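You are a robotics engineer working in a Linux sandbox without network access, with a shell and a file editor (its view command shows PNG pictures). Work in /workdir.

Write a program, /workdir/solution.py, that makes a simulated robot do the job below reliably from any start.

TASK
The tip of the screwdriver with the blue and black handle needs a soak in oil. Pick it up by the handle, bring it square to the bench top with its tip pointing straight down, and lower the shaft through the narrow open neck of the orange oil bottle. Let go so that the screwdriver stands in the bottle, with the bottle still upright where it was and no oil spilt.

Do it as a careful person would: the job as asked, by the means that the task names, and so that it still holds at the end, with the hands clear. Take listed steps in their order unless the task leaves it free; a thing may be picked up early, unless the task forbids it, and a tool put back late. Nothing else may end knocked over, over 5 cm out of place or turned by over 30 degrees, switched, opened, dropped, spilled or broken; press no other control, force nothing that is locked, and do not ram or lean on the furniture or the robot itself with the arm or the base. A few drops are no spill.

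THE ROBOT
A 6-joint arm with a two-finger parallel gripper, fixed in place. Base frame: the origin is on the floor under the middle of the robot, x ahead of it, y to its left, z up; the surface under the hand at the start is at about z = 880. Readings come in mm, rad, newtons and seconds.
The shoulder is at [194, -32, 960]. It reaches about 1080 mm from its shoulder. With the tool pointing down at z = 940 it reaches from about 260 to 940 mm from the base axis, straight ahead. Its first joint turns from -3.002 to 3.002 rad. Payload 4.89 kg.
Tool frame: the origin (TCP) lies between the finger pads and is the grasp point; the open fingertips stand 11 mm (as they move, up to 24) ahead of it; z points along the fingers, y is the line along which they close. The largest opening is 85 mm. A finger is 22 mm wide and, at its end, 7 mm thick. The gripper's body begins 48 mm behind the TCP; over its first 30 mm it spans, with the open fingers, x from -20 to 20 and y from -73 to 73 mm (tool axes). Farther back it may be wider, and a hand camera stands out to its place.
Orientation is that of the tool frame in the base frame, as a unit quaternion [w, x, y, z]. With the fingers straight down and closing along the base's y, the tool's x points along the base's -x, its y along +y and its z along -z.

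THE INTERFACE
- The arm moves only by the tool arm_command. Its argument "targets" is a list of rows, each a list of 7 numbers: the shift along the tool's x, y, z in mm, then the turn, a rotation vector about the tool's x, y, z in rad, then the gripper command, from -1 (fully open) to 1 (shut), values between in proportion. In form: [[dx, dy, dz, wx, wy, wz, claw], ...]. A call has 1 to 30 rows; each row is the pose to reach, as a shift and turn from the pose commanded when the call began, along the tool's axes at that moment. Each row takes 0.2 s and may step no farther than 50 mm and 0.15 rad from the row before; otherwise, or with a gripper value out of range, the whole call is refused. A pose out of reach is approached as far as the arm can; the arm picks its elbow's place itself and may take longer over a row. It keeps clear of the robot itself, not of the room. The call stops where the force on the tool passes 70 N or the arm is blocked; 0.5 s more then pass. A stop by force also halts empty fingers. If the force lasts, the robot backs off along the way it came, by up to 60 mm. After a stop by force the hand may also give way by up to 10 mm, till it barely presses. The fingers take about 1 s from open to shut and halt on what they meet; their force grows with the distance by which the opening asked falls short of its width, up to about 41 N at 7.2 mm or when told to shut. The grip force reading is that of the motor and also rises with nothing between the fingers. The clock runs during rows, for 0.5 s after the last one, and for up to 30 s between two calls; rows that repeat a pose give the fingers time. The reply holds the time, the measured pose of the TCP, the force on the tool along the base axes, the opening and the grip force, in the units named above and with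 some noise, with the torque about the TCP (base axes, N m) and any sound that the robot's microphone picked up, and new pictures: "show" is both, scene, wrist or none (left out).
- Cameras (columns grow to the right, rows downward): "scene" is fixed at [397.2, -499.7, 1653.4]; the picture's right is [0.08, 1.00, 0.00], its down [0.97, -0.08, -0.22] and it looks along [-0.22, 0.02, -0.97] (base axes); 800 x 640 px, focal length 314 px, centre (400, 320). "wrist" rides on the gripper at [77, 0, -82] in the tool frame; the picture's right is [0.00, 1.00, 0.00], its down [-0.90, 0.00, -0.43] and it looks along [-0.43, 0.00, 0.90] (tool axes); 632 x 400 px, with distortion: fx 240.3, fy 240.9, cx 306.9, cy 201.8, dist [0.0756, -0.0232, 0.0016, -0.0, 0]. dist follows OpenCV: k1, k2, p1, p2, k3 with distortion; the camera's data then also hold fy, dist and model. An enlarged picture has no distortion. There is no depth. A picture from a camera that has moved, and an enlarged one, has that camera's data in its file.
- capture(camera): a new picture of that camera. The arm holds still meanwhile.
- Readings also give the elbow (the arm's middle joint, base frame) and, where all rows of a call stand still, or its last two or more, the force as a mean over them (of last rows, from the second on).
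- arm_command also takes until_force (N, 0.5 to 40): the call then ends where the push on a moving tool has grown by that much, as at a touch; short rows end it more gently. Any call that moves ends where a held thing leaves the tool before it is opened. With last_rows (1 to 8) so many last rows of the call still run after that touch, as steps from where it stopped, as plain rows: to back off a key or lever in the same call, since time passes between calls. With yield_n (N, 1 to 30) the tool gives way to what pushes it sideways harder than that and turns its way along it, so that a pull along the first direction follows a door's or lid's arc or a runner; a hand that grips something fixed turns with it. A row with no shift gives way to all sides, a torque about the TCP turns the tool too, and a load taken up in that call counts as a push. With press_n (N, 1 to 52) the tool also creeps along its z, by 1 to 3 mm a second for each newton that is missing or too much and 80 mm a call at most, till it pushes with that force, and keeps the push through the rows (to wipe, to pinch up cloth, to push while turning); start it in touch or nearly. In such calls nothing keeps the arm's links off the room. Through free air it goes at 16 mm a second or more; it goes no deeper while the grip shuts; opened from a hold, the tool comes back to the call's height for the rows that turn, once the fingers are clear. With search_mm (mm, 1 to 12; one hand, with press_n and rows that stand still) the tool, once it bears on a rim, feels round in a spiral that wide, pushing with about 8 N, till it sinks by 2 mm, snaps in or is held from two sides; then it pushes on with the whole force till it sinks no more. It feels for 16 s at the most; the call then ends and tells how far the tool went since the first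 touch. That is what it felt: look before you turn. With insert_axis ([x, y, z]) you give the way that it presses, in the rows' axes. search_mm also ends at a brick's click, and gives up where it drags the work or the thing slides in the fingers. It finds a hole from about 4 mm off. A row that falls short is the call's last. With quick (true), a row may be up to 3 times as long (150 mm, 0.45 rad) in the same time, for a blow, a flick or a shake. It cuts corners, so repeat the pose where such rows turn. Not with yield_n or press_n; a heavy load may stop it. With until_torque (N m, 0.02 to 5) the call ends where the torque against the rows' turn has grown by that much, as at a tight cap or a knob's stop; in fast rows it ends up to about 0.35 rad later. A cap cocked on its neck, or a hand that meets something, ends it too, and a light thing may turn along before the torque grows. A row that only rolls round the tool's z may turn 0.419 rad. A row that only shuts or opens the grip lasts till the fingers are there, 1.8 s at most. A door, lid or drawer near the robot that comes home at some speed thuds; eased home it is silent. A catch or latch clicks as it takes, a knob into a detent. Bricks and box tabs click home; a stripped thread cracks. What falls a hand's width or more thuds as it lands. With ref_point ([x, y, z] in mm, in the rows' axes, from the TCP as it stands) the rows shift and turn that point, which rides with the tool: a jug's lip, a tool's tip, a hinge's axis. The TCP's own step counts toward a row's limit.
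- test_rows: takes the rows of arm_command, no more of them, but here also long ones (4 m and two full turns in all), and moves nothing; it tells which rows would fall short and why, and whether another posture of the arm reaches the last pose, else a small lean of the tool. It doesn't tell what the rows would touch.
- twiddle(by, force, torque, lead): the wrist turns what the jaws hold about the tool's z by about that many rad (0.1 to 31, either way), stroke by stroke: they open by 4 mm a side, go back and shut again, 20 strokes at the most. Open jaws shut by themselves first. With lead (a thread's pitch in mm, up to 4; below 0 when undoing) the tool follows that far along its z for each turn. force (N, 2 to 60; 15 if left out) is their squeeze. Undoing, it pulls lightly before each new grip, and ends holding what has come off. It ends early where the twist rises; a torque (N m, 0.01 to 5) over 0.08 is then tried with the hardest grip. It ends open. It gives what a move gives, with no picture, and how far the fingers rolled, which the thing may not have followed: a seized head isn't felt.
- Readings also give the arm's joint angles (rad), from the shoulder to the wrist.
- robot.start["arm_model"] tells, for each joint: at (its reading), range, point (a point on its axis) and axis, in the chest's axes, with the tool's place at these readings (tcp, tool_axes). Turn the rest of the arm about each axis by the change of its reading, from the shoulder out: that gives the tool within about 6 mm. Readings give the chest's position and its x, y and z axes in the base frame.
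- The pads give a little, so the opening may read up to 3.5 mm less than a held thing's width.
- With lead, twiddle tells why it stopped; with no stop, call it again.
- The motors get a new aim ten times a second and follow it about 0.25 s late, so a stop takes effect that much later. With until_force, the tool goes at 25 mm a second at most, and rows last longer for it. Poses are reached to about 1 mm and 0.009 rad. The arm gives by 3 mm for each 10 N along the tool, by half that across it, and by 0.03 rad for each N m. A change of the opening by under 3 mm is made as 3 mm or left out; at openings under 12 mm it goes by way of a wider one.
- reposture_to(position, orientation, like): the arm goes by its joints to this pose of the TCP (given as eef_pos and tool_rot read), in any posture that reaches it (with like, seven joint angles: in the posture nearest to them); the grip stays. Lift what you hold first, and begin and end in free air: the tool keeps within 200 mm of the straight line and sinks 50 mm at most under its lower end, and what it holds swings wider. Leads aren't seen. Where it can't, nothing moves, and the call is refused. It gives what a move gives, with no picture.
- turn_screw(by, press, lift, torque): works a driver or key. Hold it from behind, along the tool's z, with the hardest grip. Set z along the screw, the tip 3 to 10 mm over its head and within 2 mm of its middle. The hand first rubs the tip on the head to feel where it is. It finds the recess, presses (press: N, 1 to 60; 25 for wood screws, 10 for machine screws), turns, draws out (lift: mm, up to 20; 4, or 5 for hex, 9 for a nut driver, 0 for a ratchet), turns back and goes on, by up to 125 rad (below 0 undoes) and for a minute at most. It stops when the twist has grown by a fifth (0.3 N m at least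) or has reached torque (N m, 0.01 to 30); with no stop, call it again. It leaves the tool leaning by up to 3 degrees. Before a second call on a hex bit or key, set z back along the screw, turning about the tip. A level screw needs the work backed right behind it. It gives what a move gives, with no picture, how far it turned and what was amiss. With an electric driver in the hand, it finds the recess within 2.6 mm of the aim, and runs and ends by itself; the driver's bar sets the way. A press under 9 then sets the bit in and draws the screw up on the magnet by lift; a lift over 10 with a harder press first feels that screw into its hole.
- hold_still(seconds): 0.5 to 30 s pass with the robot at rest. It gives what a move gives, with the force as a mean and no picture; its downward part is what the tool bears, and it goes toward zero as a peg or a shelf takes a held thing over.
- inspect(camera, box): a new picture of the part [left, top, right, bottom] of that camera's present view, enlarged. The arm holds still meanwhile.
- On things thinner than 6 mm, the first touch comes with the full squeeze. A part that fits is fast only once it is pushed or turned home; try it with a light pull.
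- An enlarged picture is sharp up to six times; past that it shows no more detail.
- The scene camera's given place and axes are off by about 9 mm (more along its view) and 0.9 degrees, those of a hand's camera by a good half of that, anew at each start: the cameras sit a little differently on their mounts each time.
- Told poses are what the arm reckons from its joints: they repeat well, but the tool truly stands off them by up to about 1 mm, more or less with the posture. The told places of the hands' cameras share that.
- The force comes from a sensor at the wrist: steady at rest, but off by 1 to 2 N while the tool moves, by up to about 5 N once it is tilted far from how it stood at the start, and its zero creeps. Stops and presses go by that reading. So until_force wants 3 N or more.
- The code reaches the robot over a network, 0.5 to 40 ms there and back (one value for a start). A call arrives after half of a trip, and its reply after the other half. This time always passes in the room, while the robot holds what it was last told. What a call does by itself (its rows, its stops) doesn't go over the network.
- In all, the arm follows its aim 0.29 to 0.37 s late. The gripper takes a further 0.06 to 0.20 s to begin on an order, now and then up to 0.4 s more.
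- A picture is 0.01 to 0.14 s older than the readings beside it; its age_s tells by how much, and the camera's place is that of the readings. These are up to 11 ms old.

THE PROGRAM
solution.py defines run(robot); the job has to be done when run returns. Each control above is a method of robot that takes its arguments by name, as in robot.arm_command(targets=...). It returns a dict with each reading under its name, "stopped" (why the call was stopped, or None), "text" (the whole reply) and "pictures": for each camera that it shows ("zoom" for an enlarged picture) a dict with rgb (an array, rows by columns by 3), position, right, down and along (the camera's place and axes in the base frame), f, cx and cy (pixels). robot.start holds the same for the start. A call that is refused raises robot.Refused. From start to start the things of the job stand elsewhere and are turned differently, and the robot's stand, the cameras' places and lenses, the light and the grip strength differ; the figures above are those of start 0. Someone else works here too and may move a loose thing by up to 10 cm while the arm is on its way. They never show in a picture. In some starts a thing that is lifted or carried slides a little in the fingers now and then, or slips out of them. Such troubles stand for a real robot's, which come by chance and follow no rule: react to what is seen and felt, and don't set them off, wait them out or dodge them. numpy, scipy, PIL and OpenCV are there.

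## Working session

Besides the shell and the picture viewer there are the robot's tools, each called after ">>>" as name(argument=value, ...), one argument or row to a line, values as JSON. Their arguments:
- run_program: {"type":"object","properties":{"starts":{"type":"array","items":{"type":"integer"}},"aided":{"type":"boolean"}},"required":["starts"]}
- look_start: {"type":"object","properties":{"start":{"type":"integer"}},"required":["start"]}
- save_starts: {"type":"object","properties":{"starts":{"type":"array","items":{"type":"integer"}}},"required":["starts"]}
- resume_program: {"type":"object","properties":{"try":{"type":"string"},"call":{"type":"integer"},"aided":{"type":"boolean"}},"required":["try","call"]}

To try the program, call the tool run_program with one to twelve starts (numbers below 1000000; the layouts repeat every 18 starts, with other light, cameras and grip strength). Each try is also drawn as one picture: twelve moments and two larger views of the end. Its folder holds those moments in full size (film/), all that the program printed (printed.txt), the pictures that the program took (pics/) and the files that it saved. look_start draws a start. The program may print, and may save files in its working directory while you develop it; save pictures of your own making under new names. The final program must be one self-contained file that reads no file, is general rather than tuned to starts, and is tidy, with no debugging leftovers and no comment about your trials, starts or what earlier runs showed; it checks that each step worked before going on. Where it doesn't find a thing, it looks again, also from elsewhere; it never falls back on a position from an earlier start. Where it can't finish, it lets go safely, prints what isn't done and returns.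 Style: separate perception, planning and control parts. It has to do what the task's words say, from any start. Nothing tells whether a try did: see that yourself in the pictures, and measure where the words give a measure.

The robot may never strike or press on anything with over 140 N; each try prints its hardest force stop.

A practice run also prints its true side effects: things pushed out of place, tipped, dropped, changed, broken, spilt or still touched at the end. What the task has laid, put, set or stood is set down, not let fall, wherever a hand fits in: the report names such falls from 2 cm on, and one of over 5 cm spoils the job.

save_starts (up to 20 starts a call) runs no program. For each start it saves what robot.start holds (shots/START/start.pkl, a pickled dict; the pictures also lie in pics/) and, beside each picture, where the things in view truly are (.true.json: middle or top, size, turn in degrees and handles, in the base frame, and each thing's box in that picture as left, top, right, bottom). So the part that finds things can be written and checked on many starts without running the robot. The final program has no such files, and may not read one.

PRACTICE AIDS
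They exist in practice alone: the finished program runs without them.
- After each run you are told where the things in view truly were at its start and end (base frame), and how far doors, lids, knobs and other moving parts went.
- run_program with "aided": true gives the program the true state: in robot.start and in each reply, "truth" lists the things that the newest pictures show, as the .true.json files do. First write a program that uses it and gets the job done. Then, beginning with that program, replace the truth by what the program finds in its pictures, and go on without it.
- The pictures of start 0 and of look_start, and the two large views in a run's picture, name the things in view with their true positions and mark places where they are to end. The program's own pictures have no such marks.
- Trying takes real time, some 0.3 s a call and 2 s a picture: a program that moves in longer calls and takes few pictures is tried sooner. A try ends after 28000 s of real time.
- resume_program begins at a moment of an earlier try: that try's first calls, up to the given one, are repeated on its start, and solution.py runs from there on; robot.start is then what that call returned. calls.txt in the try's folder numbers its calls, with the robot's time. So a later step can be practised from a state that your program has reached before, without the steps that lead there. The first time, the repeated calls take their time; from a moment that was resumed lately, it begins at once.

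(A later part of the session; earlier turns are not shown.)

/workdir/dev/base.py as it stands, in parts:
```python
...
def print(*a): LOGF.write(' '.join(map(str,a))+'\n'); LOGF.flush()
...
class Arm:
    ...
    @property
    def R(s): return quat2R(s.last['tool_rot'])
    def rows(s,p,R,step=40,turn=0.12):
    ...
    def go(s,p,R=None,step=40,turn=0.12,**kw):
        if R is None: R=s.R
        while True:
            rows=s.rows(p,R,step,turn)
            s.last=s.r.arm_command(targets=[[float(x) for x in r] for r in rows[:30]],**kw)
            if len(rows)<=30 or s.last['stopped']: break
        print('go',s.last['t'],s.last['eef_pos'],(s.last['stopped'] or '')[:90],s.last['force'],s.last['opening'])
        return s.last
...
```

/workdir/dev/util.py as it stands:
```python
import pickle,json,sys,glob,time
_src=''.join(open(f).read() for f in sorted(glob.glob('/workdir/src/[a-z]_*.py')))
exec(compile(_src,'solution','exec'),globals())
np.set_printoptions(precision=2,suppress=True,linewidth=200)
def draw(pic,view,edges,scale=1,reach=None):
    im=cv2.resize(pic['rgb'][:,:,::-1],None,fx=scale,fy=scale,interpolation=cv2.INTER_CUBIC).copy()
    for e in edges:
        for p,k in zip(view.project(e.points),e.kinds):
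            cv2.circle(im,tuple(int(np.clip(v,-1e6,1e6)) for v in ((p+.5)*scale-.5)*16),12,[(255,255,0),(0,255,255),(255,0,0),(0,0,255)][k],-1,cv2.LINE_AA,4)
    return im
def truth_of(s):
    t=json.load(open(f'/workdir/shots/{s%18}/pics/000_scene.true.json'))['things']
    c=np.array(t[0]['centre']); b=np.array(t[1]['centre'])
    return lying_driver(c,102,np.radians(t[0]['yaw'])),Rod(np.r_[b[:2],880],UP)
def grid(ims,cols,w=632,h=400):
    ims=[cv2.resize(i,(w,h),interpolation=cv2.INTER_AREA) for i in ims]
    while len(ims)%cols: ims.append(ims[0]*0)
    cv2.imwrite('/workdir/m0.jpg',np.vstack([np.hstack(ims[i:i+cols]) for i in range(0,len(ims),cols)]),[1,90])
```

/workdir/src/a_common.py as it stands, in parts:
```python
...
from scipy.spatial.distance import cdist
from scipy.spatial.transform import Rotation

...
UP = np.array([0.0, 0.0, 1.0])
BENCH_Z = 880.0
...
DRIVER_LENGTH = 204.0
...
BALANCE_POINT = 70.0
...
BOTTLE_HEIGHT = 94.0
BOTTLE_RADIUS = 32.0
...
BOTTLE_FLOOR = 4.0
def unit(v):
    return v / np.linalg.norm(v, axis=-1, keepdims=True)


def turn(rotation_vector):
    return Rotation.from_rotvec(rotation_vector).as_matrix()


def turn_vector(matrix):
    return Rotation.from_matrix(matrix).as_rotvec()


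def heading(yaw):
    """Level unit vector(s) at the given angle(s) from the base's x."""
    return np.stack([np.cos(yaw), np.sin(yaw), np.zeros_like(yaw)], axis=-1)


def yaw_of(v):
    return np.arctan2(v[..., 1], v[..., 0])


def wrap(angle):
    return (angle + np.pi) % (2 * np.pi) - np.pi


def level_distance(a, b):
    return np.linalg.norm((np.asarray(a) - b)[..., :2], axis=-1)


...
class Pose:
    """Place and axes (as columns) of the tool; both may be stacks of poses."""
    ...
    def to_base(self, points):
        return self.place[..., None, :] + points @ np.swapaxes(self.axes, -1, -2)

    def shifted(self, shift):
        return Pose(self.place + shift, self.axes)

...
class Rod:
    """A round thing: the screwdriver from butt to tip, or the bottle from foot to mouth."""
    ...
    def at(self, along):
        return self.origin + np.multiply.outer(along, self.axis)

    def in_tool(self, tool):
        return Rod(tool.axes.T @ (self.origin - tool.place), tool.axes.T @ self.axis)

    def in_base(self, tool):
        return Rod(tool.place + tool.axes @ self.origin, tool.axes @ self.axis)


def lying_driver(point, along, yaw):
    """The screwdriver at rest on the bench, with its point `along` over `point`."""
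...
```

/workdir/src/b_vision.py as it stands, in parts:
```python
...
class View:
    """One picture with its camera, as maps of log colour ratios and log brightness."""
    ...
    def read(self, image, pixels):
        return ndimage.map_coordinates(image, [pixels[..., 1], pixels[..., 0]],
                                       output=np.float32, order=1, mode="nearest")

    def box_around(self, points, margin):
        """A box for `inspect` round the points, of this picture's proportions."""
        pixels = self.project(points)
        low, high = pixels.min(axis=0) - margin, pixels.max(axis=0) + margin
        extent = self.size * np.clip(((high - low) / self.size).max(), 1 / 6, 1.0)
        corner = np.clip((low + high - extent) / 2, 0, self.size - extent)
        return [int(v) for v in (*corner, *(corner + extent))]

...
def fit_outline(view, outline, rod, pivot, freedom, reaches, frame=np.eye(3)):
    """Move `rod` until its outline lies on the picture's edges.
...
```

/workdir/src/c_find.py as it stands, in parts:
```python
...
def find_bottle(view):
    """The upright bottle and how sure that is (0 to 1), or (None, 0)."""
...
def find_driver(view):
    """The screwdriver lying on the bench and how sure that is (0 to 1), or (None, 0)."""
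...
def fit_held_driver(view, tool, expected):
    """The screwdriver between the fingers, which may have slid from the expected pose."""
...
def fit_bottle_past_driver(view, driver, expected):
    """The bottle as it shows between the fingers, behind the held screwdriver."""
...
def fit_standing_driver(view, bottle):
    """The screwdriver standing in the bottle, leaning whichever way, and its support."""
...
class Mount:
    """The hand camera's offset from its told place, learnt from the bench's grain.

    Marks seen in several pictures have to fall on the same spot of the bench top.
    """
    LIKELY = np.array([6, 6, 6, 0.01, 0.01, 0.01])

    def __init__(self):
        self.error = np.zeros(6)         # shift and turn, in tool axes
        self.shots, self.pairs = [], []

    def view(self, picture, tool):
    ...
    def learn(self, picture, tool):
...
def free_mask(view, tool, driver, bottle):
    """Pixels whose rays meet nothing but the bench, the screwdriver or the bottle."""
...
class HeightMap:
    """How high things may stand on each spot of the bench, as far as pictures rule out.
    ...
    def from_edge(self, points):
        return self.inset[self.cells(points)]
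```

```bash
cd /workdir && cat > src/d_plan.py <<'EOF'
# ======================================================================================
# Planning
#
# A stance is [x, y, z, yaw, lean]: the fingers close level, across the heading `yaw`, and
# lean from straight down toward that heading; the hand camera is on the side behind.
# ======================================================================================

GRIP_POINT = 46.0        # from the butt
APPROACH = 130.0         # height above the grasp from which the hand takes a close look
CARRY_LIFT = 25.0
HOVER = 24.0             # the tip's height above the mouth before it goes in
RETREAT = 90.0
SURVEY_Z = BENCH_Z + 350
FULLY_OPEN = 85.0
STRAY = 100.0            # how far someone else may have moved the bottle
ROW_STEP, ROW_SWING = 45.0, 0.14


def make_stance(place, yaw, lean):
    return np.stack(np.broadcast_arrays(*np.moveaxis(place, -1, 0), yaw, lean), axis=-1)


def pose_of(stance):
    ahead, lean = heading(stance[..., 3]), stance[..., 4:]
    z = ahead * np.sin(lean) - UP * np.cos(lean)
    x = -ahead * np.cos(lean) - UP * np.sin(lean)
    return Pose(stance[..., :3], np.stack([x, np.cross(z, x), z], axis=-1))


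def stance_of(tool):
    yaw, fingers = yaw_of(tool.axes[:, 1]) - np.pi / 2, tool.axes[:, 2]
    return make_stance(tool.place, yaw, np.arctan2(fingers @ heading(yaw), -fingers[2]))


def raised(stance, height):
    return stance + np.multiply.outer(height, [0, 0, 1, 0, 0])


class Kinematics:
    """Joint angles in closed form, with the elbow up and the wrist unflipped."""

    def __init__(self, start):
        model = start["arm_model"]
        chest = Pose(np.array(start["chest position"]), np.array(start["chest axes"]).T)
        joints = [i for i, axis in enumerate(model["axis"]) if np.any(axis)]
        points = chest.to_base(np.array(model["point"])[joints])
        axes = np.array(model["axis"])[joints] @ chest.axes.T
        tool = Pose(chest.to_base(np.array([model["tcp"]]))[0], chest.axes @ np.array(model["tool_axes"]).T)
        self.column = points[0]
        self.shoulder_z = points[1, 2]
        self.hand_length = (tool.place - points[4]) @ tool.axes[:, 2]
        wrist = tool.place - self.hand_length * tool.axes[:, 2]
        self.side_offset = (wrist - self.column) @ axes[1]
        self.upper_arm, self.forearm, self.wrist_link = (
            np.linalg.norm(np.cross(b - a, axes[1])) for a, b in zip(points[1:4], [*points[2:4], wrist]))
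        self.zero = 0.0
        self.zero = np.array(model["at"])[joints] - self.solve(tool)[0]
        self.low, self.high = np.array(model["range"])[joints].T + [[0.04], [-0.04]]
        # Keep clear of the folded and the stretched elbow and of the wrist's singular poses.
        self.low[[1, 2, 4]] = np.maximum(self.low[[1, 2, 4]], [-0.7, 0.3, 0.45])
        self.high[[2, 4]] = np.minimum(self.high[[2, 4]], [2.6, np.pi - 0.45])

    def solve(self, pose):
        """The six angles, and the middles of the wrist's housings."""
        x, z = pose.axes[..., 0], pose.axes[..., 2]
        wrist = pose.place - self.hand_length * z
        out = np.maximum(level_distance(wrist, self.column), self.side_offset + 1)
        swing = yaw_of(wrist - self.column) - np.arcsin(self.side_offset / out)
        ahead, left = heading(swing), heading(swing + np.pi / 2)
        link = unit(np.cross(left, z) + 1e-9)
        knuckle = wrist + self.wrist_link * link
        reach, rise = np.sum((knuckle - self.column) * ahead, axis=-1), knuckle[..., 2] - self.shoulder_z
        a, b = self.upper_arm, self.forearm
        elbow = np.arccos(np.clip((reach ** 2 + rise ** 2 - a * a - b * b) / (2 * a * b), -1, 1))
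        shoulder = np.arctan2(reach, rise) - np.arctan2(b * np.sin(elbow), a + b * np.cos(elbow))
        pitch = shoulder + elbow + np.pi / 2 - np.arctan2(-np.sum(link * ahead, axis=-1), -link[..., 2])
        bend = np.arccos(np.clip(np.sum(z * left, axis=-1), -1, 1))
        roll = np.arctan2(np.sum(np.cross(link, x) * z, axis=-1), np.sum(link * x, axis=-1))
        angles = np.stack([swing, shoulder, elbow, pitch, bend, roll], axis=-1) + self.zero
        middles = np.array([0, 0, 0, 1.8, 0, 0])
        housings = np.stack([wrist, knuckle, knuckle - self.side_offset * left], axis=-2)
        return wrap(angles - middles) + middles, housings

    def slack(self, angles):
        """How far the joint nearest to its limit is from it."""
        return np.minimum(angles - self.low, self.high - angles).min(axis=-1)


def hand_balls(opening):
    """Balls (radius, centres in the tool frame) that enclose the hand."""
    fingers = [(0, side * (opening / 2 + out), z) for side in (-1, 1) for out, z in ((1, 8), (5, -10))]
    knuckles = [(0, side * (opening / 2 + 14), z) for side in (-1, 1) for z in (-35, -62)]
    fittings = [(82, 0, -101), (55, 0, -105), (-38, 0, -95), (-38, 0, -112)]
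    body = [(0, 0, z) for z in (-85, -115, -145, -180)]
    return [(12, np.array(fingers)), (20, np.array(knuckles + fittings)), (42, np.array(body, float))]


def driver_balls(held):
    return [(17, held.at(np.arange(12.0, 100, 20))), (4, held.at(np.linspace(110, DRIVER_LENGTH - 4, 7)))]


@dataclass
class Grip:
    """A way to take the handle; only the ways with the camera behind the butt see the tip."""
    lean: float
    opening: float
    margin: float
    backward: bool = False

    def stance(self, driver):
        place = driver.at(GRIP_POINT)
        place[..., 2] = BENCH_Z + 2 + 22 * np.cos(self.lean) + 11 * abs(np.sin(self.lean))
        return make_stance(place, yaw_of(driver.axis) + np.pi * self.backward, self.lean)


def grips(leans, ways, margins):
    return [Grip(np.radians(lean), opening, margin, backward)
            for margin in margins for opening in (62, 48) for lean in leans for backward in ways]


USUAL_GRIP = Grip(np.radians(15), 62, 12)
# In order of preference, each with whether it serves to put the screwdriver in the bottle
# or only to lay it somewhere handier first.
GRIPS = ([(grip, True) for grip in grips((15, 12, 20), [False], [10])]
         + [(grip, False) for grip in grips((0, 12, -12), [False, True], [10])]
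         + [(grip, True) for grip in grips((15, 12, 20), [False], [0])]
         + [(grip, False) for grip in grips((0, 12, -12, -25), [False, True], [0, -8])])


class Planner:
    """Finds grasps and routes among what stands on the bench."""

    def __init__(self, kinematics, heights=None, bottle=None):
        self.kinematics, self.heights, self.bottle = kinematics, heights, bottle

    def top_within(self, points, radius, stray):
        if self.heights is None:
            return np.zeros(points.shape[:-1])
        top = self.heights.top_within(points, max(radius, 0))
        near = level_distance(points, self.bottle.origin) < BOTTLE_RADIUS + radius + stray
        return np.maximum(top * (top > 10), BOTTLE_HEIGHT * near)

    def lowest(self, stances, balls, margin, stray=0.0):
        """The least height of the TCP at which the balls and the wrist pass over everything."""
        pose = pose_of(stances)
        groups = [(radius, pose.to_base(centres)) for radius, centres in balls]
        groups.append((62, self.kinematics.solve(pose)[1]))
        needs = []
        for radius, centres in groups:
            top = self.top_within(centres, radius + margin, stray)
            needs.append((BENCH_Z + top + margin * (top > 0) + radius - centres[..., 2]).max(axis=-1))
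        return stances[..., 2] + np.max(needs, axis=0)

    def slack(self, stances):
        return self.kinematics.slack(self.kinematics.solve(pose_of(stances))[0])

    def allows(self, grip, stances, slack=0.0):
        return ((self.lowest(stances, hand_balls(grip.opening), grip.margin) <= stances[..., 2])
                & (self.slack(stances) > slack) & (self.slack(raised(stances, APPROACH)) > slack))

    def routes(self, start, goals, opening, held=None, goal_costs=0.0, margin=12, stray=0.0):
        """The best few routes from the start to any of the goals, each as a list of stances.

        Each is laid as low as the things below it allow. With the screwdriver in hand, the
        best keep it low and well inside the bench, so that it comes to no harm if it slips.
        """
        t = np.linspace(0, 1, 36)
        bows, leads = ((0,), (0,)) if held is None else ((0, -70, 70, -150, 150), (0, 0.3, 0.55))
        goal, long_way, bow, lead = (g.reshape(-1, 1) for g in np.meshgrid(
            np.arange(len(goals)), (0, 1), bows, leads))
        goal = goal.ravel()
        change = goals[goal] - start
        yaw_change = wrap(change[:, 3:4])
        yaw_change -= long_way * 2 * np.pi * np.sign(yaw_change)
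        paths = start + change[:, None] * t[:, None]
        paths[..., :3] += heading(yaw_of(change) + np.pi / 2)[:, None] * (bow * np.sin(np.pi * t))[..., None]
        paths[..., 3] = start[3] + yaw_change * np.minimum(t / (1 - 0.4 * lead), 1)
        paths[..., 4] = start[4] + change[:, 4:] * np.maximum(t - lead, 0) / (1 - lead)
        smooth = np.abs(np.diff(self.kinematics.solve(pose_of(paths))[0], axis=1)).max(axis=(1, 2)) < 1
        paths, goal = paths[smooth], goal[smooth]

        balls = hand_balls(opening) + ([] if held is None else driver_balls(held))
        cruise = np.minimum(start[2] + CARRY_LIFT * (held is not None), goals[goal, 2:3])
        needs = np.maximum(self.lowest(paths, balls, margin, stray), cruise)
        if held is not None:
            points = pose_of(paths).to_base(held.at(np.array([0, BALANCE_POINT, DRIVER_LENGTH])))
            above = points[..., 2] - paths[..., 2:3] - BENCH_Z
            needs = np.maximum(needs, (CARRY_LIFT + np.array([15, 12, 4]) - above).max(axis=-1))
        needs[:, 0], needs[:, -1] = np.maximum(needs[:, 0], start[2]), np.maximum(needs[:, -1], goals[goal, 2])
        slope = 18.0 * np.maximum(np.abs(np.subtract.outer(range(len(t)), range(len(t)))) - 1, 0)
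        paths[..., 2] = (needs[:, None] - slope).max(axis=-1)

        steps = np.diff(paths, axis=1)
        rows = np.maximum(np.linalg.norm(steps[..., :3], axis=-1) / ROW_STEP,
                          np.linalg.norm(steps[..., 3:], axis=-1) / ROW_SWING)
        if held is not None:
            fall = (above[..., 1] + paths[..., 2])[:, 1:]
            exposed = np.clip(1 - self.heights.from_edge(points[:, 1:, 1]) / (70 + 0.8 * fall), 0, 1)
            rows = rows * (1 + fall / 100 + 12 * exposed ** 2)
        costs = rows.sum(axis=1) + np.broadcast_to(goal_costs, len(goals))[goal]
        costs += (2 * paths[:, 0, 2] - 2 * start[2] + paths[:, -1, 2] - goals[goal, 2]) / ROW_STEP
        usable = ((self.slack(paths) >= min(0, self.slack(start) - 0.02)).all(axis=1)
                  & (paths[..., 2].max(axis=1) < max(start[2], SURVEY_Z) + 200))
        return [np.vstack([paths[i], goals[goal[i]]]) for i in np.argsort(costs) if usable[i]][:8]

    def routes_to_bottle(self, start, held):
        """Routes that end with the screwdriver upright, its tip a little above the mouth."""
        lean = np.arctan2(held.axis[2], -held.axis[0]) - np.pi / 2
        goals = make_stance(np.zeros(3), np.arange(0, 2 * np.pi, np.pi / 24), lean)
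        goals[:, :3] = self.bottle.at(BOTTLE_HEIGHT + HOVER) - pose_of(goals).axes @ held.at(DRIVER_LENGTH)
        lowered = raised(goals, BOTTLE_FLOOR - BOTTLE_HEIGHT - HOVER)
        withdrawn = lowered.copy()
        withdrawn[:, :3] -= RETREAT * pose_of(lowered).axes[..., 2]
        stances = np.stack([goals, lowered, withdrawn])
        slack = self.slack(stances).min(axis=0)
        roomy, tight = ((self.lowest(stances, hand_balls(FULLY_OPEN), margin) - stances[..., 2]).max(axis=0)
                        for margin in (25, 4))
        usable = (slack > 0.05) & (tight <= 0)
        costs = np.clip(roomy, 0, 40) + 60 * np.maximum(0.25 - slack, 0)
        return self.routes(start, goals[usable], 34, held, costs[usable], stray=STRAY) if usable.any() else []

    def routes_to_free_spot(self, start, held, grip):
        """Routes that end over a clear spot from which the usual grip can take the handle."""
        shifts = np.arange(-320, 321, 40.0)
        x, y, yaws = (g.ravel() for g in np.meshgrid(shifts, shifts, np.arange(0, 2 * np.pi, np.pi / 9)))
        rods = lying_driver(start[:3] + np.stack([x, y, 0 * x], axis=-1), GRIP_POINT, yaws)
        points = rods.origin[:, None] + rods.axis[:, None] * np.linspace(0, DRIVER_LENGTH, 9)[:, None]
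        inset = self.heights.from_edge(points).min(axis=1)
        clear = (inset > 50) & (self.top_within(points, 30, 50).max(axis=1) == 0)
        rods, inset = Rod(rods.origin[clear], rods.axis[clear]), inset[clear]
        goals = grip.stance(rods)
        usable = (self.allows(USUAL_GRIP, USUAL_GRIP.stance(rods), slack=0.25)
                  & self.allows(Grip(grip.lean, grip.opening, 12), goals, slack=0.05))
        goals, costs = raised(goals[usable], CARRY_LIFT), 0.15 * np.maximum(140 - inset[usable], 0)
        effort = level_distance(goals, start) / ROW_STEP + np.abs(wrap(goals[:, 3] - start[3])) / ROW_SWING
        best = np.argsort(effort + costs)[:200:8]
        return self.routes(start, goals[best], 34, held, costs[best], grip.margin) if len(best) else []

    def pick(self, driver):
        """The grip to use, whether it goes straight to the bottle, and the routes from there."""
        for grip, direct in GRIPS:
            stance = grip.stance(driver)
            if self.allows(grip, stance):
                held = driver.in_tool(pose_of(stance))
                routes = (self.routes_to_bottle(stance, held) if direct
                          else self.routes_to_free_spot(stance, held, grip))
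                if routes:
                    return grip, direct, routes
        return None

    def station(self, point, twist):
        """A stance high above the point, or as near to it as reach and walls allow."""
        column = self.kinematics.column
        place = column + unit((point - column) * [1, 1, 0]) * np.clip(level_distance(point, column), 380, 680)
        if self.heights is not None:
            spots = self.roomy_spots()
            if len(spots):
                place = spots[np.argmin(level_distance(spots, place))]
        return make_stance(np.append(place[:2], SURVEY_Z), yaw_of(place - column) + twist, 0.0)

    def roomy_spots(self):
        spots = self.heights.spots[::4, ::4].reshape(-1, 3)
        out = level_distance(spots, self.kinematics.column)
        spots = spots[(out > 380) & (out < 720) & (self.heights.from_edge(spots) > 0)]
        return spots[self.heights.top_within(spots, 200) < HeightMap.WALL]

    def survey_stations(self, here, driver, bottle):
        """Three views from above, turned against each other, that take in both things."""
        known = [thing.origin for thing in (driver, bottle) if thing is not None] or [here]
        first, last = (driver.at(GRIP_POINT) if driver else known[0]), known[-1]
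        middle = (first + last) / 2
        outward = heading(yaw_of(middle - self.kinematics.column))
        across = np.cross(UP, outward)
        side = 1 if (last - first) @ across >= 0 else -1
        spread = side * across * max(0, 110 - abs((last - first) @ across) / 2)
        return [self.station(last + spread, side * 0.9), self.station(middle + 70 * outward, 0.0),
                self.station(first - spread, -side * 0.9)]

    def search_station(self, visited):
        """A stance over the part of the bench farthest from those visited, or None."""
        spots = self.roomy_spots()
        if len(spots) == 0:
            return None
        gaps = cdist(spots[:, :2], np.array(visited)[:, :2]).min(axis=1)
        return self.station(spots[np.argmax(gaps)], 0.0) if gaps.max() > 100 else None


def upright_over(tool, held, point):
    """The pose nearest to `tool` in which the screwdriver points straight down at the point."""
    axis = tool.axes @ held.axis
    swing = np.cross(axis, -UP)
    axes = turn(unit(swing + 1e-12) * np.arctan2(np.linalg.norm(swing), -axis[2])) @ tool.axes
    return Pose(point - axes @ held.at(DRIVER_LENGTH), axes)


EOF
cat > src/e_control.py <<'EOF'
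# ======================================================================================
# Control
# ======================================================================================

class Setback(Exception):
    """A step didn't work; the job can be taken up again from a fresh look."""


class Impasse(Exception):
    """The job can't be finished."""


class Arm:
    """The robot's controls, in terms of poses in the base frame."""

    def __init__(self, robot):
        self.robot, self.reading, self.claw = robot, robot.start, -1.0

    @property
    def tool(self):
        w, x, y, z = self.reading["tool_rot"]
        return Pose(np.array(self.reading["eef_pos"], float), Rotation.from_quat([x, y, z, w]).as_matrix())

    @property
    def holding(self):
        return self.claw > 0.9 and self.reading["opening"] > 18

    def waypoints(self, path, step):
        """Poses along the path, one for each row; `step` may differ between its stretches."""
        tool = self.tool
        places = np.vstack([tool.place, path.place])
        turns = Rotation.from_matrix(np.concatenate([[tool.axes], np.reshape(path.axes, (-1, 3, 3))]))
        rows = np.maximum(np.linalg.norm(np.diff(places, axis=0), axis=1) / step,
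                          (turns[:-1].inv() * turns[1:]).magnitude() / ROW_SWING)
        marks = np.append(0, np.cumsum(rows + 1e-6))
        stops = np.linspace(0, marks[-1], int(np.ceil(marks[-1])) + 1)[1:]
        return Pose(np.stack([np.interp(stops, marks, c) for c in places.T], axis=1),
                    Slerp(marks, turns)(stops).as_matrix())

    def rows(self, poses, origin):
        shifts = (poses.place - origin.place) @ origin.axes
        turns = turn_vector(origin.axes.T @ poses.axes)
        return np.column_stack([shifts, turns, np.full(len(shifts), self.claw)]).tolist()

    def follow(self, path, step=ROW_STEP, **options):
        """Go along the path of poses; returns why the arm stopped early, or None."""
        poses = self.waypoints(path, step)
        for first in range(0, len(poses.place), 30):
            targets = self.rows(poses[first:first + 30], self.tool)
            self.reading = self.robot.arm_command(targets=targets, **options)
            if self.reading["stopped"]:
                return self.reading["stopped"]
        return None

    def shift(self, shift, step=ROW_STEP, **options):
        return self.follow(self.tool.shifted(shift), step, **options)

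    def can_follow(self, route):
        reply = self.robot.test_rows(targets=self.rows(pose_of(route[::-2][::-1]), self.tool))
        return not reply.get("would fall short")

    def set_opening(self, width, rows=1):
        self.claw = 1 - 2 * width / FULLY_OPEN
        self.reading = self.robot.arm_command(targets=[[0, 0, 0, 0, 0, 0, self.claw]] * rows)

    def wait(self, seconds):
        self.reading = self.robot.hold_still(seconds=seconds)

    def picture(self, camera, box=None):
        if box is None:
            return self.robot.capture(camera=camera)["pictures"][camera]
        return self.robot.inspect(camera=camera, box=box)["pictures"]["zoom"]


class Job:
    """The steps of the job, each checked before the next."""

    def __init__(self, robot):
        self.arm, self.mount = Arm(robot), Mount()
        self.kinematics = Kinematics(robot.start)
        self.planner = Planner(self.kinematics)
        self.driver = self.bottle = None     # where they were last seen
        self.grip = self.held = None         # the grip in use, and the screwdriver in the tool frame
        self.sights = []

    # ---- looking ----

    def look(self, learn=False):
        picture = self.arm.picture("wrist")
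        if learn and len(self.mount.shots) < 5:
            self.mount.learn(picture, self.arm.tool)
        return picture, self.arm.tool

    def view(self, points=None):
        """The hand camera's view, enlarged round the points if any are given."""
        view = self.mount.view(*self.look())
        if points is None:
            return view
        return self.mount.view(self.arm.picture("wrist", view.box_around(points, 35)), self.arm.tool)

    def take_in(self, shots):
        """Find both things in the hand camera's shots and map what stands round them."""
        views = [self.mount.view(*shot) for shot in shots]
        finds = [(find_driver(view), find_bottle(view)) for view in views]
        self.sights += [(view, free_mask(view, tool, driver, bottle))
                        for view, (_, tool), ((driver, _), (bottle, _)) in zip(views, shots, finds)]
        heights = HeightMap(self.sights, self.kinematics.column)
        driver, bottle = (latest_sure(found, heights) for found in zip(*finds))
        self.driver, self.bottle = driver or self.driver, bottle or self.bottle
        self.planner = Planner(self.kinematics, heights, self.bottle)
        return driver, bottle

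    def survey(self):
        """Look the bench over from above, from more places if a thing isn't found."""
        overview, near = View(self.arm.picture("scene")), self.view()
        driver = find_driver(near)[0] or find_driver(overview)[0]
        bottle = find_bottle(near)[0] or find_bottle(overview)[0] or self.bottle
        stations = self.planner.survey_stations(self.arm.tool.place, driver, bottle)
        self.driver, self.bottle, self.sights = None, None, []
        shots = [self.visit(station) for station in stations]
        while True:
            self.take_in(shots)
            if self.driver and self.bottle:
                return
            station = self.planner.search_station(stations) if len(stations) < 9 else None
            if station is None:
                raise Impasse("the " + ("screwdriver isn't to be seen lying on the bench"
                                        if self.bottle else "bottle isn't to be seen standing upright"))
            stations.append(station)
            shots = [self.visit(station)]

    def visit(self, station):
        self.travel(Planner(self.kinematics).routes(stance_of(self.arm.tool), station[None], FULLY_OPEN))
        return self.look(learn=True)

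    # ---- moving ----

    def travel(self, routes):
        route = next((route for route in routes if self.arm.can_follow(route)), None)
        if route is None:
            raise Setback("no route is in reach")
        stopped = self.arm.follow(pose_of(route))
        if self.held and not self.arm.holding:
            raise Setback("the screwdriver slipped out of the fingers")
        if stopped or np.linalg.norm(self.arm.tool.place - route[-1, :3]) > 15:
            raise Setback(f"the hand didn't arrive ({stopped})")

    def rise(self):
        self.arm.shift(UP * max(SURVEY_Z - self.arm.tool.place[2], 0))

    # ---- picking up and laying down ----

    def approach(self):
        """Bring the open hand over the handle until a close look agrees with the plan."""
        looked = False
        for _ in range(6):
            plan = self.planner.pick(self.driver)
            if plan is None:
                raise Setback("there is no room to take the handle and carry it")
            self.grip = plan[0]
            above, here = raised(self.grip.stance(self.driver), APPROACH), stance_of(self.arm.tool)
            if looked and level_distance(above, here) < 15 and np.abs(wrap(above - here)[3:]).max() < 0.15:
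                return plan[1]
            self.arm.set_opening(self.grip.opening)
            self.travel(self.planner.routes(here, above[None], self.grip.opening, margin=self.grip.margin))
            bottle = self.bottle
            looked, seen = self.take_in([self.look(learn=True)])
            if not looked:
                raise Setback("the screwdriver is no longer where it lay")
            if seen and level_distance(seen.origin, bottle.origin) < 15:
                self.bottle = self.planner.bottle = bottle       # the views from above tell it better
        raise Setback("the screwdriver doesn't stay in place")

    def grasp(self):
        stance = self.grip.stance(self.driver)
        stopped = self.arm.follow(pose_of(raised(stance, np.array([APPROACH - 20, 40.0]))), 25)
        self.check_driver_in_place(stopped)
        stopped = self.arm.follow(pose_of(raised(stance, np.array([4.0, -12.0]))), np.array([5, 2]), until_force=4)
        height = self.arm.tool.place[2] - stance[2]
        if not stopped or height > 3:
            raise Setback("the fingertips didn't come down on the bench beside the handle")
        stance[2] += height + 1.5 + 0.13 * (self.grip.opening - 33)      # shutting fingers grow longer
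        self.arm.follow(pose_of(stance))
        self.check_driver_in_place(None)
        self.arm.set_opening(0, rows=2)
        if not 28 < self.arm.reading["opening"] < 38:
            self.arm.set_opening(self.grip.opening)
            raise Setback("the fingers didn't shut on the handle")
        held = self.driver.in_tool(self.arm.tool)
        self.held = Rod(held.origin * [1, 0, 1], unit(held.axis * [1, 0, 1]))

    def check_driver_in_place(self, stopped):
        seen, support = fit_outline(self.view(), driver_edges, self.driver, GRIP_POINT, LYING, (8, 6, 4, 3))
        if stopped or support < 0.4 or level_distance(seen.at(GRIP_POINT), self.driver.at(GRIP_POINT)) > 7:
            raise Setback("the handle isn't between the fingers")

    def lay_down(self):
        """Lay the screwdriver on a clear spot of the bench and let go."""
        self.travel(self.planner.routes_to_free_spot(stance_of(self.arm.tool), self.held, self.grip))
        self.lower_and_open()

    def lower_and_open(self):
        depth = self.arm.tool.place[2] - BENCH_Z - 15
        self.arm.shift(-UP * depth, 3, until_force=8)
        self.arm.shift(UP * 2)
        self.arm.set_opening(42)
        self.arm.set_opening(self.grip.opening)
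        self.held = None

    # ---- the bottle ----

    def sight_mouth(self):
        """Measure the screwdriver in the hand and the bottle below it in one picture."""
        tool = self.arm.tool
        expected = self.held.in_base(tool)
        view = self.view(np.array([expected.at(-25.0), expected.at(DRIVER_LENGTH), self.bottle.at(60.0)]))
        driver, support = fit_held_driver(view, tool, expected)
        if support < 0.45:
            raise Setback("the screwdriver isn't clearly seen in the hand")
        self.held = driver.in_tool(tool)
        bottle, support = fit_bottle_past_driver(view, driver, self.bottle)
        if support < 0.5:
            bottle = find_bottle(self.view())[0] or find_bottle(View(self.arm.picture("scene")))[0]
            if bottle is None or level_distance(bottle.origin, self.bottle.origin) > 1.5 * STRAY:
                raise Setback("the bottle is no longer where it stood")
        self.bottle = self.planner.bottle = Rod(np.append(bottle.origin[:2], BENCH_Z), UP)
        return support >= 0.5

    def insert(self):
        """Square the screwdriver up over the mouth and lower it until its tip stands."""
        for _ in range(7):
            planned = self.held.at(DRIVER_LENGTH), self.bottle.origin
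            sighted = self.sight_mouth()
            if max(np.linalg.norm(self.held.at(DRIVER_LENGTH) - planned[0]),
                   level_distance(self.bottle.origin, planned[1])) > 25 or not sighted:
                self.travel(self.planner.routes_to_bottle(stance_of(self.arm.tool), self.held))
                continue
            tool, mouth = self.arm.tool, self.bottle.at(BOTTLE_HEIGHT)
            driver, hover = self.held.in_base(tool), upright_over(tool, self.held, mouth + UP * HOVER)
            if level_distance(driver.at(DRIVER_LENGTH), mouth) < 6 and -driver.axis[2] > np.cos(0.04):
                if self.lower_in(hover):
                    return
            self.arm.follow(hover, 15)
            if not self.arm.holding:
                raise Setback("the screwdriver slipped out of the fingers")
        raise Setback("the tip doesn't find the way into the bottle")

    def lower_in(self, hover):
        """Go straight down from the hover; False if the tip met something on the way."""
        travel = HOVER + BOTTLE_HEIGHT - BOTTLE_FLOOR
        depths = np.array([HOVER - 10, travel - 9, travel + 8])
        path = Pose(hover.place - np.outer(depths, UP), np.repeat(hover.axes[None], 3, axis=0))
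        stopped = self.arm.follow(path, np.array([5, 5, 2]), until_force=3.5)
        if not self.arm.holding:
            return True                  # it has dropped; a look will tell whether into the bottle
        short = self.arm.tool.place[2] - (hover.place[2] - travel)
        if stopped and short >= 8:       # it may have slid down in the fingers
            tool = self.arm.tool
            expected = self.held.in_base(tool)
            driver, support = fit_held_driver(self.view(), tool, expected)
            short = (driver if support > 0.45 else expected).at(DRIVER_LENGTH)[2] - BENCH_Z - BOTTLE_FLOOR
        return bool(stopped) and short < 8

    def let_go(self):
        """Open by stages, so that the screwdriver sinks gently against the neck, and withdraw."""
        if self.arm.holding:
            self.arm.shift(UP * 0.5)
            for width in (38, 46, 58):
                self.arm.set_opening(width)
        self.arm.set_opening(FULLY_OPEN)
        self.held = None
        self.arm.shift(-RETREAT * self.arm.tool.axes[:, 2], 12)
        self.arm.wait(1.0)

    def stands_in_bottle(self):
        view = self.view()
        driver, support = fit_standing_driver(view, self.bottle)
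        bottle, upright = fit_bottle_past_driver(view, driver, self.bottle)
        return support > 0.5 and upright > 0.4 and level_distance(bottle.origin, self.bottle.origin) < 25

    # ---- the whole job ----

    def attempt(self):
        """One go at the job; True once the screwdriver is seen standing in the bottle."""
        self.survey()
        direct = self.approach()
        self.grasp()
        if not direct:
            self.lay_down()
            return False
        self.travel(self.planner.routes_to_bottle(stance_of(self.arm.tool), self.held))
        self.insert()
        self.let_go()
        if not self.stands_in_bottle():
            raise Setback("the screwdriver isn't seen standing in the bottle")
        return True

    def clear_hand(self):
        """Lay down whatever is held, and take the open hand up out of the way."""
        if self.held and self.arm.holding:
            try:
                self.lay_down()
            except Setback:
                if self.arm.holding:
                    self.lower_and_open()
        self.held = None
        self.rise()
        self.arm.set_opening(FULLY_OPEN)


def latest_sure(finds, heights):
    """Of (thing, sureness) pairs in order of time, the surest at the place last seen."""
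    finds = [(rod, sure) for rod, sure in finds if rod and heights.from_edge(rod.at(50.0)) > 0]
    if not finds:
        return None
    last = [rod for rod, sure in finds if sure > 0.7 * max(f[1] for f in finds)][-1]
    return max((f for f in finds if level_distance(f[0].origin, last.origin) < 15), key=lambda f: f[1])[0]


def run(robot):
    job = Job(robot)
    reason = "too many attempts failed"
    for _ in range(20):
        try:
            if job.attempt():
                print("The screwdriver stands in the bottle.")
                return
        except (Setback, robot.Refused) as setback:
            print(f"Starting over: {setback}.")
        except Impasse as impasse:
            reason = impasse
            break
        job.clear_hand()
    print(f"Not done: the screwdriver doesn't stand in the bottle; {reason}.")
EOF
sed -i 's/^from scipy.spatial.transform import Rotation$/from scipy.spatial.transform import Rotation, Slerp/' src/a_common.py
cat > dev/t12.py <<'EOF'
exec(open('dev/util.py').read())
err=[]
for s in range(36):
    st=pickle.load(open(f'shots/{s}/start.pkl','rb')); K=Kinematics(st)
    if s%6==0: print(s,K.column,K.zero,K.upper_arm,K.forearm,K.wrist_link,K.side_offset,K.hand_length)
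    if s<8:
        for e in pickle.load(open(f'runs/006_start{s}/log.pkl','rb')):
            q=np.array(e['last']['joint angles'])[[0,1,3,4,5,6]]; err.append(np.abs(K.solve(Pose(e['p'],e['R']))[0]-q).max())
print(np.percentile(err,[50,95,100]))
EOF
python dev/t12.py
```

```text
0 [ 60.1    0.02 960.  ] [-0.  0. -0.  0.  0. -0.] 425.02097470567645 391.9986200032936 99.99936752832632 133.93359589593283 242.011650001864
6 [ 60.2    0.22 960.  ] [-0.  0. -0.  0.  0.  0.] 425.01004561959485 392.09856948557575 99.90251317539361 134.03082430542165 242.0949200151872
12 [ 60.     0.02 959.9 ] [-0.  0. -0. -0. -0.  0.] 425.0593274334163 391.9427206804952 100.0058008828606 133.98606021188476 242.03476000556137
18 [ 60.     0.02 960.  ] [-0. -0. -0. -0.  0.  0.] 424.998456847757 391.9922822051718 99.97819887822455 133.96384367264906 241.9688800110209
24 [ 59.9    0.02 960.1 ] [-0. -0.  0. -0. -0. -0.] 424.9971488073175 391.9767487431071 100.00752423122418 133.96537745203963 241.9750100120017
30 [ 60.    -0.08 960.3 ] [-0.  0.  0.  0.  0.  0.] 424.9684316010256 392.0995446853813 99.91400314278246 134.01066128296767 242.11593000254894
[0.   0.01 0.04]
```

```bash
cd /workdir && cat > dev/wrap.py <<'EOF'


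# ---------------- development tracing ----------------
import pickle, time, traceback, builtins
np.set_printoptions(precision=1, suppress=True, linewidth=200)
_notes = open('notes.txt', 'w'); _log = []; _state = {'t': 0, 'truth': {}, 'depth': 0}
def note(*a): _notes.write(' '.join(map(str, a)) + '\n'); _notes.flush()
def print(*a): note('PRINT', *a); builtins.print(round(_state['t']), *[str(x)[:110] for x in a])
class _Spy:
    def __init__(s, r): s._r = r; s.start = r.start; s.Refused = r.Refused
    def __getattr__(s, name):
        def call(**kw):
            r = getattr(s._r, name)(**kw); _log.append((name, kw, r)); _state['t'] = r.get('t', _state['t'])
            for t in r.get('truth') or []: _state['truth'][t['name']] = t
            if name == 'arm_command':
                note(f"   #{len(_log)} t={r['t']} rows={len(kw['targets'])}", r['eef_pos'], 'open', r['opening'], 'F', r['force'], (r['stopped'] or '')[:70], 'THUD' if 'thud' in r['text'] else '')
            if name == 'test_rows' and r.get('would fall short'): note('   test_rows', r['text'][:250])
            return r
        return call
def _trace(cls, name):
    f = getattr(cls, name)
    def g(self, *a, **k):
        t0 = time.process_time()
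        if name in ('survey', 'approach', 'grasp', 'insert', 'lay_down', 'let_go', 'clear_hand', 'lower_in'): note(name)
        r = f(self, *a, **k); T = _state['truth']; sd, b = T.get('cross screwdriver'), T.get('oil bottle')
        if name == 'take_in':
            note(' take_in mount', self.mount.error[:3], np.degrees(self.mount.error[3:]), 'driver', r[0] and (r[0].at(45.5), round(np.degrees(yaw_of(r[0].axis)))), sd and (sd['handles'], sd['yaw'], sd['tilt']), 'bottle', r[1] and r[1].origin, b and b['centre'])
            _log.append(('map', {}, dict(height=self.planner.heights.height.astype('i2'), inset=self.planner.heights.inset.astype('i2'), driver=self.driver and vars(self.driver), bottle=self.bottle and vars(self.bottle))))
        if name == 'pick': note(' pick', r and (round(np.degrees(r[0].lean)), r[0].opening, r[0].margin, r[0].backward, r[1]), f'{time.process_time()-t0:.2f}s')
        if name.startswith('routes_to') and _state.get('job') and _state['job'].held: note(' ', name, len(r), r and (r[0][0], r[0][-1], 'zmax', r[0][:, 2].max().round()), f'{time.process_time()-t0:.2f}s')
        if name == 'travel': _log.append(('route', {}, a[0][0]))
        if name == 'sight_mouth':
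            d = self.held.in_base(self.arm.tool); tr = ''
            if sd:
                c = np.array(sd['centre'], float); h = np.array(sd['handles'][0]); tr = (Rod(h, unit(c - h)).in_tool(self.arm.tool).origin, sd['tilt'])
            note(' sight', r, 'held', self.held.at(45.5), np.degrees([np.arctan2(self.held.axis[2], -self.held.axis[0]), self.held.axis[1]]), tr, 'tip-mouth', d.at(204.) - self.bottle.at(94.), 'tilt', np.degrees(np.arccos(-d.axis[2])).round(1), 'bottle', self.bottle.origin, b and b['centre'], f'{time.process_time()-t0:.2f}s')
        if name in ('lower_in', 'stands_in_bottle'): note(' ', name, r)
        return r
    setattr(cls, name, g)
for _n in 'survey approach grasp insert lay_down let_go clear_hand take_in travel sight_mouth lower_in stands_in_bottle'.split(): _trace(Job, _n)
for _n in 'pick routes_to_bottle routes_to_free_spot'.split(): _trace(Planner, _n)
def _wrapfit(name):
    f = globals()[name]
    def g(*a, **k):
        r = f(*a, **k); note('    ', name, round(float(r[1]), 2)); return r
    globals()[name] = g
for _n in ('fit_held_driver', 'fit_bottle_past_driver', 'fit_standing_driver'): _wrapfit(_n)
_init = Job.__init__
def _init2(self, robot): _init(self, robot); _state['job'] = self
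Job.__init__ = _init2
_run = run
def run(robot):
    try: _run(_Spy(robot))
    except Exception: note(traceback.format_exc()); builtins.print(traceback.format_exc()[-600:])
    finally: pickle.dump((robot.start, _log), open('trace.pkl', 'wb'))
EOF
cat > dev/build.sh <<'EOF'
#!/bin/bash
cd /workdir; cat src/[a-z]_*.py > solution.py
[ "$1" = dev ] && cat dev/wrap.py >> solution.py
python -m py_compile solution.py && wc -l solution.py
EOF
chmod +x dev/build.sh; dev/build.sh dev
```

```text
1340 solution.py
```

>>> run_program(
  starts=[0,3],
  aided=true,
)

```text
start 0: the program ran to its end; ended at 47 s after 38 calls; force stops 0; side effects: none; picture: runs/010_start0/film.png
truly, at the start (base frame, mm): cross screwdriver middle [328.0, -517.0, 895.0], turned 119.0 degrees; oil bottle middle [507.0, -299.0, 927.0], turned 129.0 degrees; safety goggles middle [224.0, -691.0, 917.0], turned -135.0 degrees
truly, at the end (base frame, mm): cross screwdriver middle [497.0, -300.0, 986.0], turned -60.0 degrees; oil bottle middle [507.0, -299.0, 927.0], turned 129.0 degrees; spares bin middle [592.0, -521.0, 942.0], turned -135.0 degrees; nozzle cap middle [651.0, -268.0, 899.0], turned -45.0 degrees; 6 mm hex key middle [600.0, -145.0, 883.0], turned 125.0 degrees; tape measure middle [479.0, -690.0, 913.0], turned -125.0 degrees; oil can middle [804.0, -365.0, 973.0], turned -105.0 degrees; 5 mm hex key middle [647.0, -105.0, 883.0], turned 125.0 degrees; safety goggles middle [224.0, -691.0, 917.0], turned -135.0 degrees; 4 mm hex key middle [695.0, -67.0, 882.0], turned 125.0 degrees
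47 The screwdriver stands in the bottle.

start 3: the program ran to its end; ended at 43 s after 34 calls; force stops 0; side effects: none; picture: runs/010_start3/film.png
truly, at the start (base frame, mm): cross screwdriver middle [404.0, -162.0, 895.0], turned 100.0 degrees; oil bottle middle [519.0, -310.0, 927.0], turned 134.0 degrees
truly, at the end (base frame, mm): cross screwdriver middle [515.0, -298.0, 986.0], turned -111.0 degrees; oil bottle middle [519.0, -310.0, 927.0], turned 134.0 degrees; nozzle cap middle [651.0, -268.0, 899.0], turned -45.0 degrees; 6 mm hex key middle [682.0, -21.0, 883.0], turned 125.0 degrees; spares bin middle [592.0, -521.0, 942.0], turned -135.0 degrees; oil can middle [804.0, -365.0, 973.0], turned -105.0 degrees; 5 mm hex key middle [729.0, 18.0, 883.0], turned 125.0 degrees; left workbench drawer middle [728.0, -60.0, 741.0], slid to 0.0 (shut 0.0, open 385.0)
truly, parts that move: right workbench drawer slides from 0 (shut) to 385 (open) mm: 0 at the start, 0 to 0 on the way, 0 at the end; left workbench drawer slides from 0 (shut) to 385 (open) mm: 0 at the start, 0 to 0 on the way, 0 at the end
43 The screwdriver stands in the bottle.
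```

```bash
cd /workdir && cat runs/010_start0/notes.txt | cut -c1-260; wc -l src/*
```

```text
survey
   #4 t=4.4 rows=12 [512.8, -292.0, 1230.3] open 85.1 F [0.1, 0.0, -0.3]  
   #8 t=7.8 rows=9 [484.7, -479.2, 1229.5] open 85.1 F [-0.3, 0.3, 0.0]  
   #12 t=10.3 rows=9 [359.6, -563.4, 1231.1] open 85.1 F [0.1, 0.1, 0.1]  
 take_in mount [-3.8 -6.5 10.2] [-0.5  0.1  0.4] driver (array([ 354.4, -566.6,  893.8]), 118) ([[355.0, -566.0, 895.0]], 119.0, 0) bottle [ 506.5 -300.8  879.1] [507.0, -299.0, 927.0]
approach
 pick (0, 62, 10, False, False) 0.03s
   #16 t=12.7 rows=1 [359.6, -563.3, 1231.2] open 62.4 F [0.2, 0.2, 0.1]  
   #18 t=16.5 rows=16 [354.3, -566.8, 1033.4] open 62.4 F [0.0, -0.1, 0.4]  
 take_in mount [-3.6 -6.   9.1] [-0.5  0.1  0.2] driver (array([ 354.8, -565.1,  893.4]), 118) ([[355.0, -566.0, 895.0]], 119.0, 0) bottle [ 508.4 -296.4  878.5] [507.0, -299.0, 927.0]
 pick (15, 62, 10, False, True) 0.03s
   #22 t=17.8 rows=1 [354.3, -566.8, 1033.3] open 62.4 F [0.2, -0.1, 0.3]  
   #24 t=18.8 rows=2 [355.3, -564.6, 1036.2] open 62.4 F [-0.1, 1.0, 0.2]  
 take_in mount [-3.5 -6.   8.8] [-0.5  0.1  0.1] driver (array([ 355.1, -566. ,  894.3]), 118) ([[355.0, -566.0, 895.0]], 119.0, 0) bottle [ 508.2 -296.5  878.3] [507.0, -299.0, 927.0]
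 pick (15, 62, 10, False, True) 0.03s
grasp
   #28 t=20.9 rows=4 [354.1, -565.2, 946.3] open 62.4 F [0.4, 0.8, 0.8]  
   #30 t=24.5 rows=16 [354.7, -566.0, 900.7] open 62.4 F [0.6, 1.4, 1.5] stopped in row 15: the force on the tool changed by as much as was ask 
   #31 t=25.3 rows=1 [354.8, -566.0, 906.0] open 62.4 F [0.3, 1.0, 0.2]  
   #33 t=27.1 rows=2 [354.8, -566.0, 906.2] open 33.3 F [0.3, 1.0, 0.6]  
  routes_to_bottle 8 (array([ 354.8, -566. ,  937.9,   -4.2,    0.3]), array([ 499.2, -310.2, 1156.2,    4.1,   -1.2]), 'zmax', np.float64(1156.0)) 0.01s
   #35 t=31.6 rows=19 [499.0, -309.1, 1155.1] open 33.3 F [2.7, 3.8, 2.4]  
insert
     fit_held_driver 0.76
     fit_bottle_past_driver 0.8
 sight True held [ 3.8 -0.8 11.5] [18.6 -0.4] (array([ 2.7,  0. , 11.2]), 86) tip-mouth [-1.9 -1.1 22.5] tilt 0.4 bottle [ 506.6 -298.   880. ] [507.0, -299.0, 927.0] 0.08s
lower_in
   #39 t=37.7 rows=30 [499.5, -307.4, 1043.6] open 33.3 F [2.9, 4.0, 4.2] stopped in row 28: the force on the tool changed by as much as was ask 
  lower_in True
let_go
   #40 t=38.5 rows=1 [499.6, -307.4, 1043.6] open 33.3 F [2.8, 4.3, 4.2]  
   #41 t=40.1 rows=1 [499.4, -307.4, 1044.1] open 38.1 F [2.7, 4.2, 3.6]  
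   #42 t=41.1 rows=1 [499.4, -307.4, 1044.1] open 46.5 F [2.9, 4.1, 3.8]  
   #43 t=42.1 rows=1 [499.4, -307.4, 1044.1] open 58.5 F [2.9, 4.1, 3.5]  
   #44 t=43.5 rows=1 [499.4, -307.4, 1044.1] open 85.1 F [2.7, 4.2, 3.5]  
   #45 t=45.7 rows=8 [447.7, -375.6, 1072.7] open 85.1 F [2.9, 4.3, 3.3]  
     fit_standing_driver 0.91
     fit_bottle_past_driver 0.74
  stands_in_bottle True
PRINT The screwdriver stands in the bottle.
  115 src/a_common.py
  250 src/b_vision.py
  291 src/c_find.py
  295 src/d_plan.py
  334 src/e_control.py
 1285 total
```

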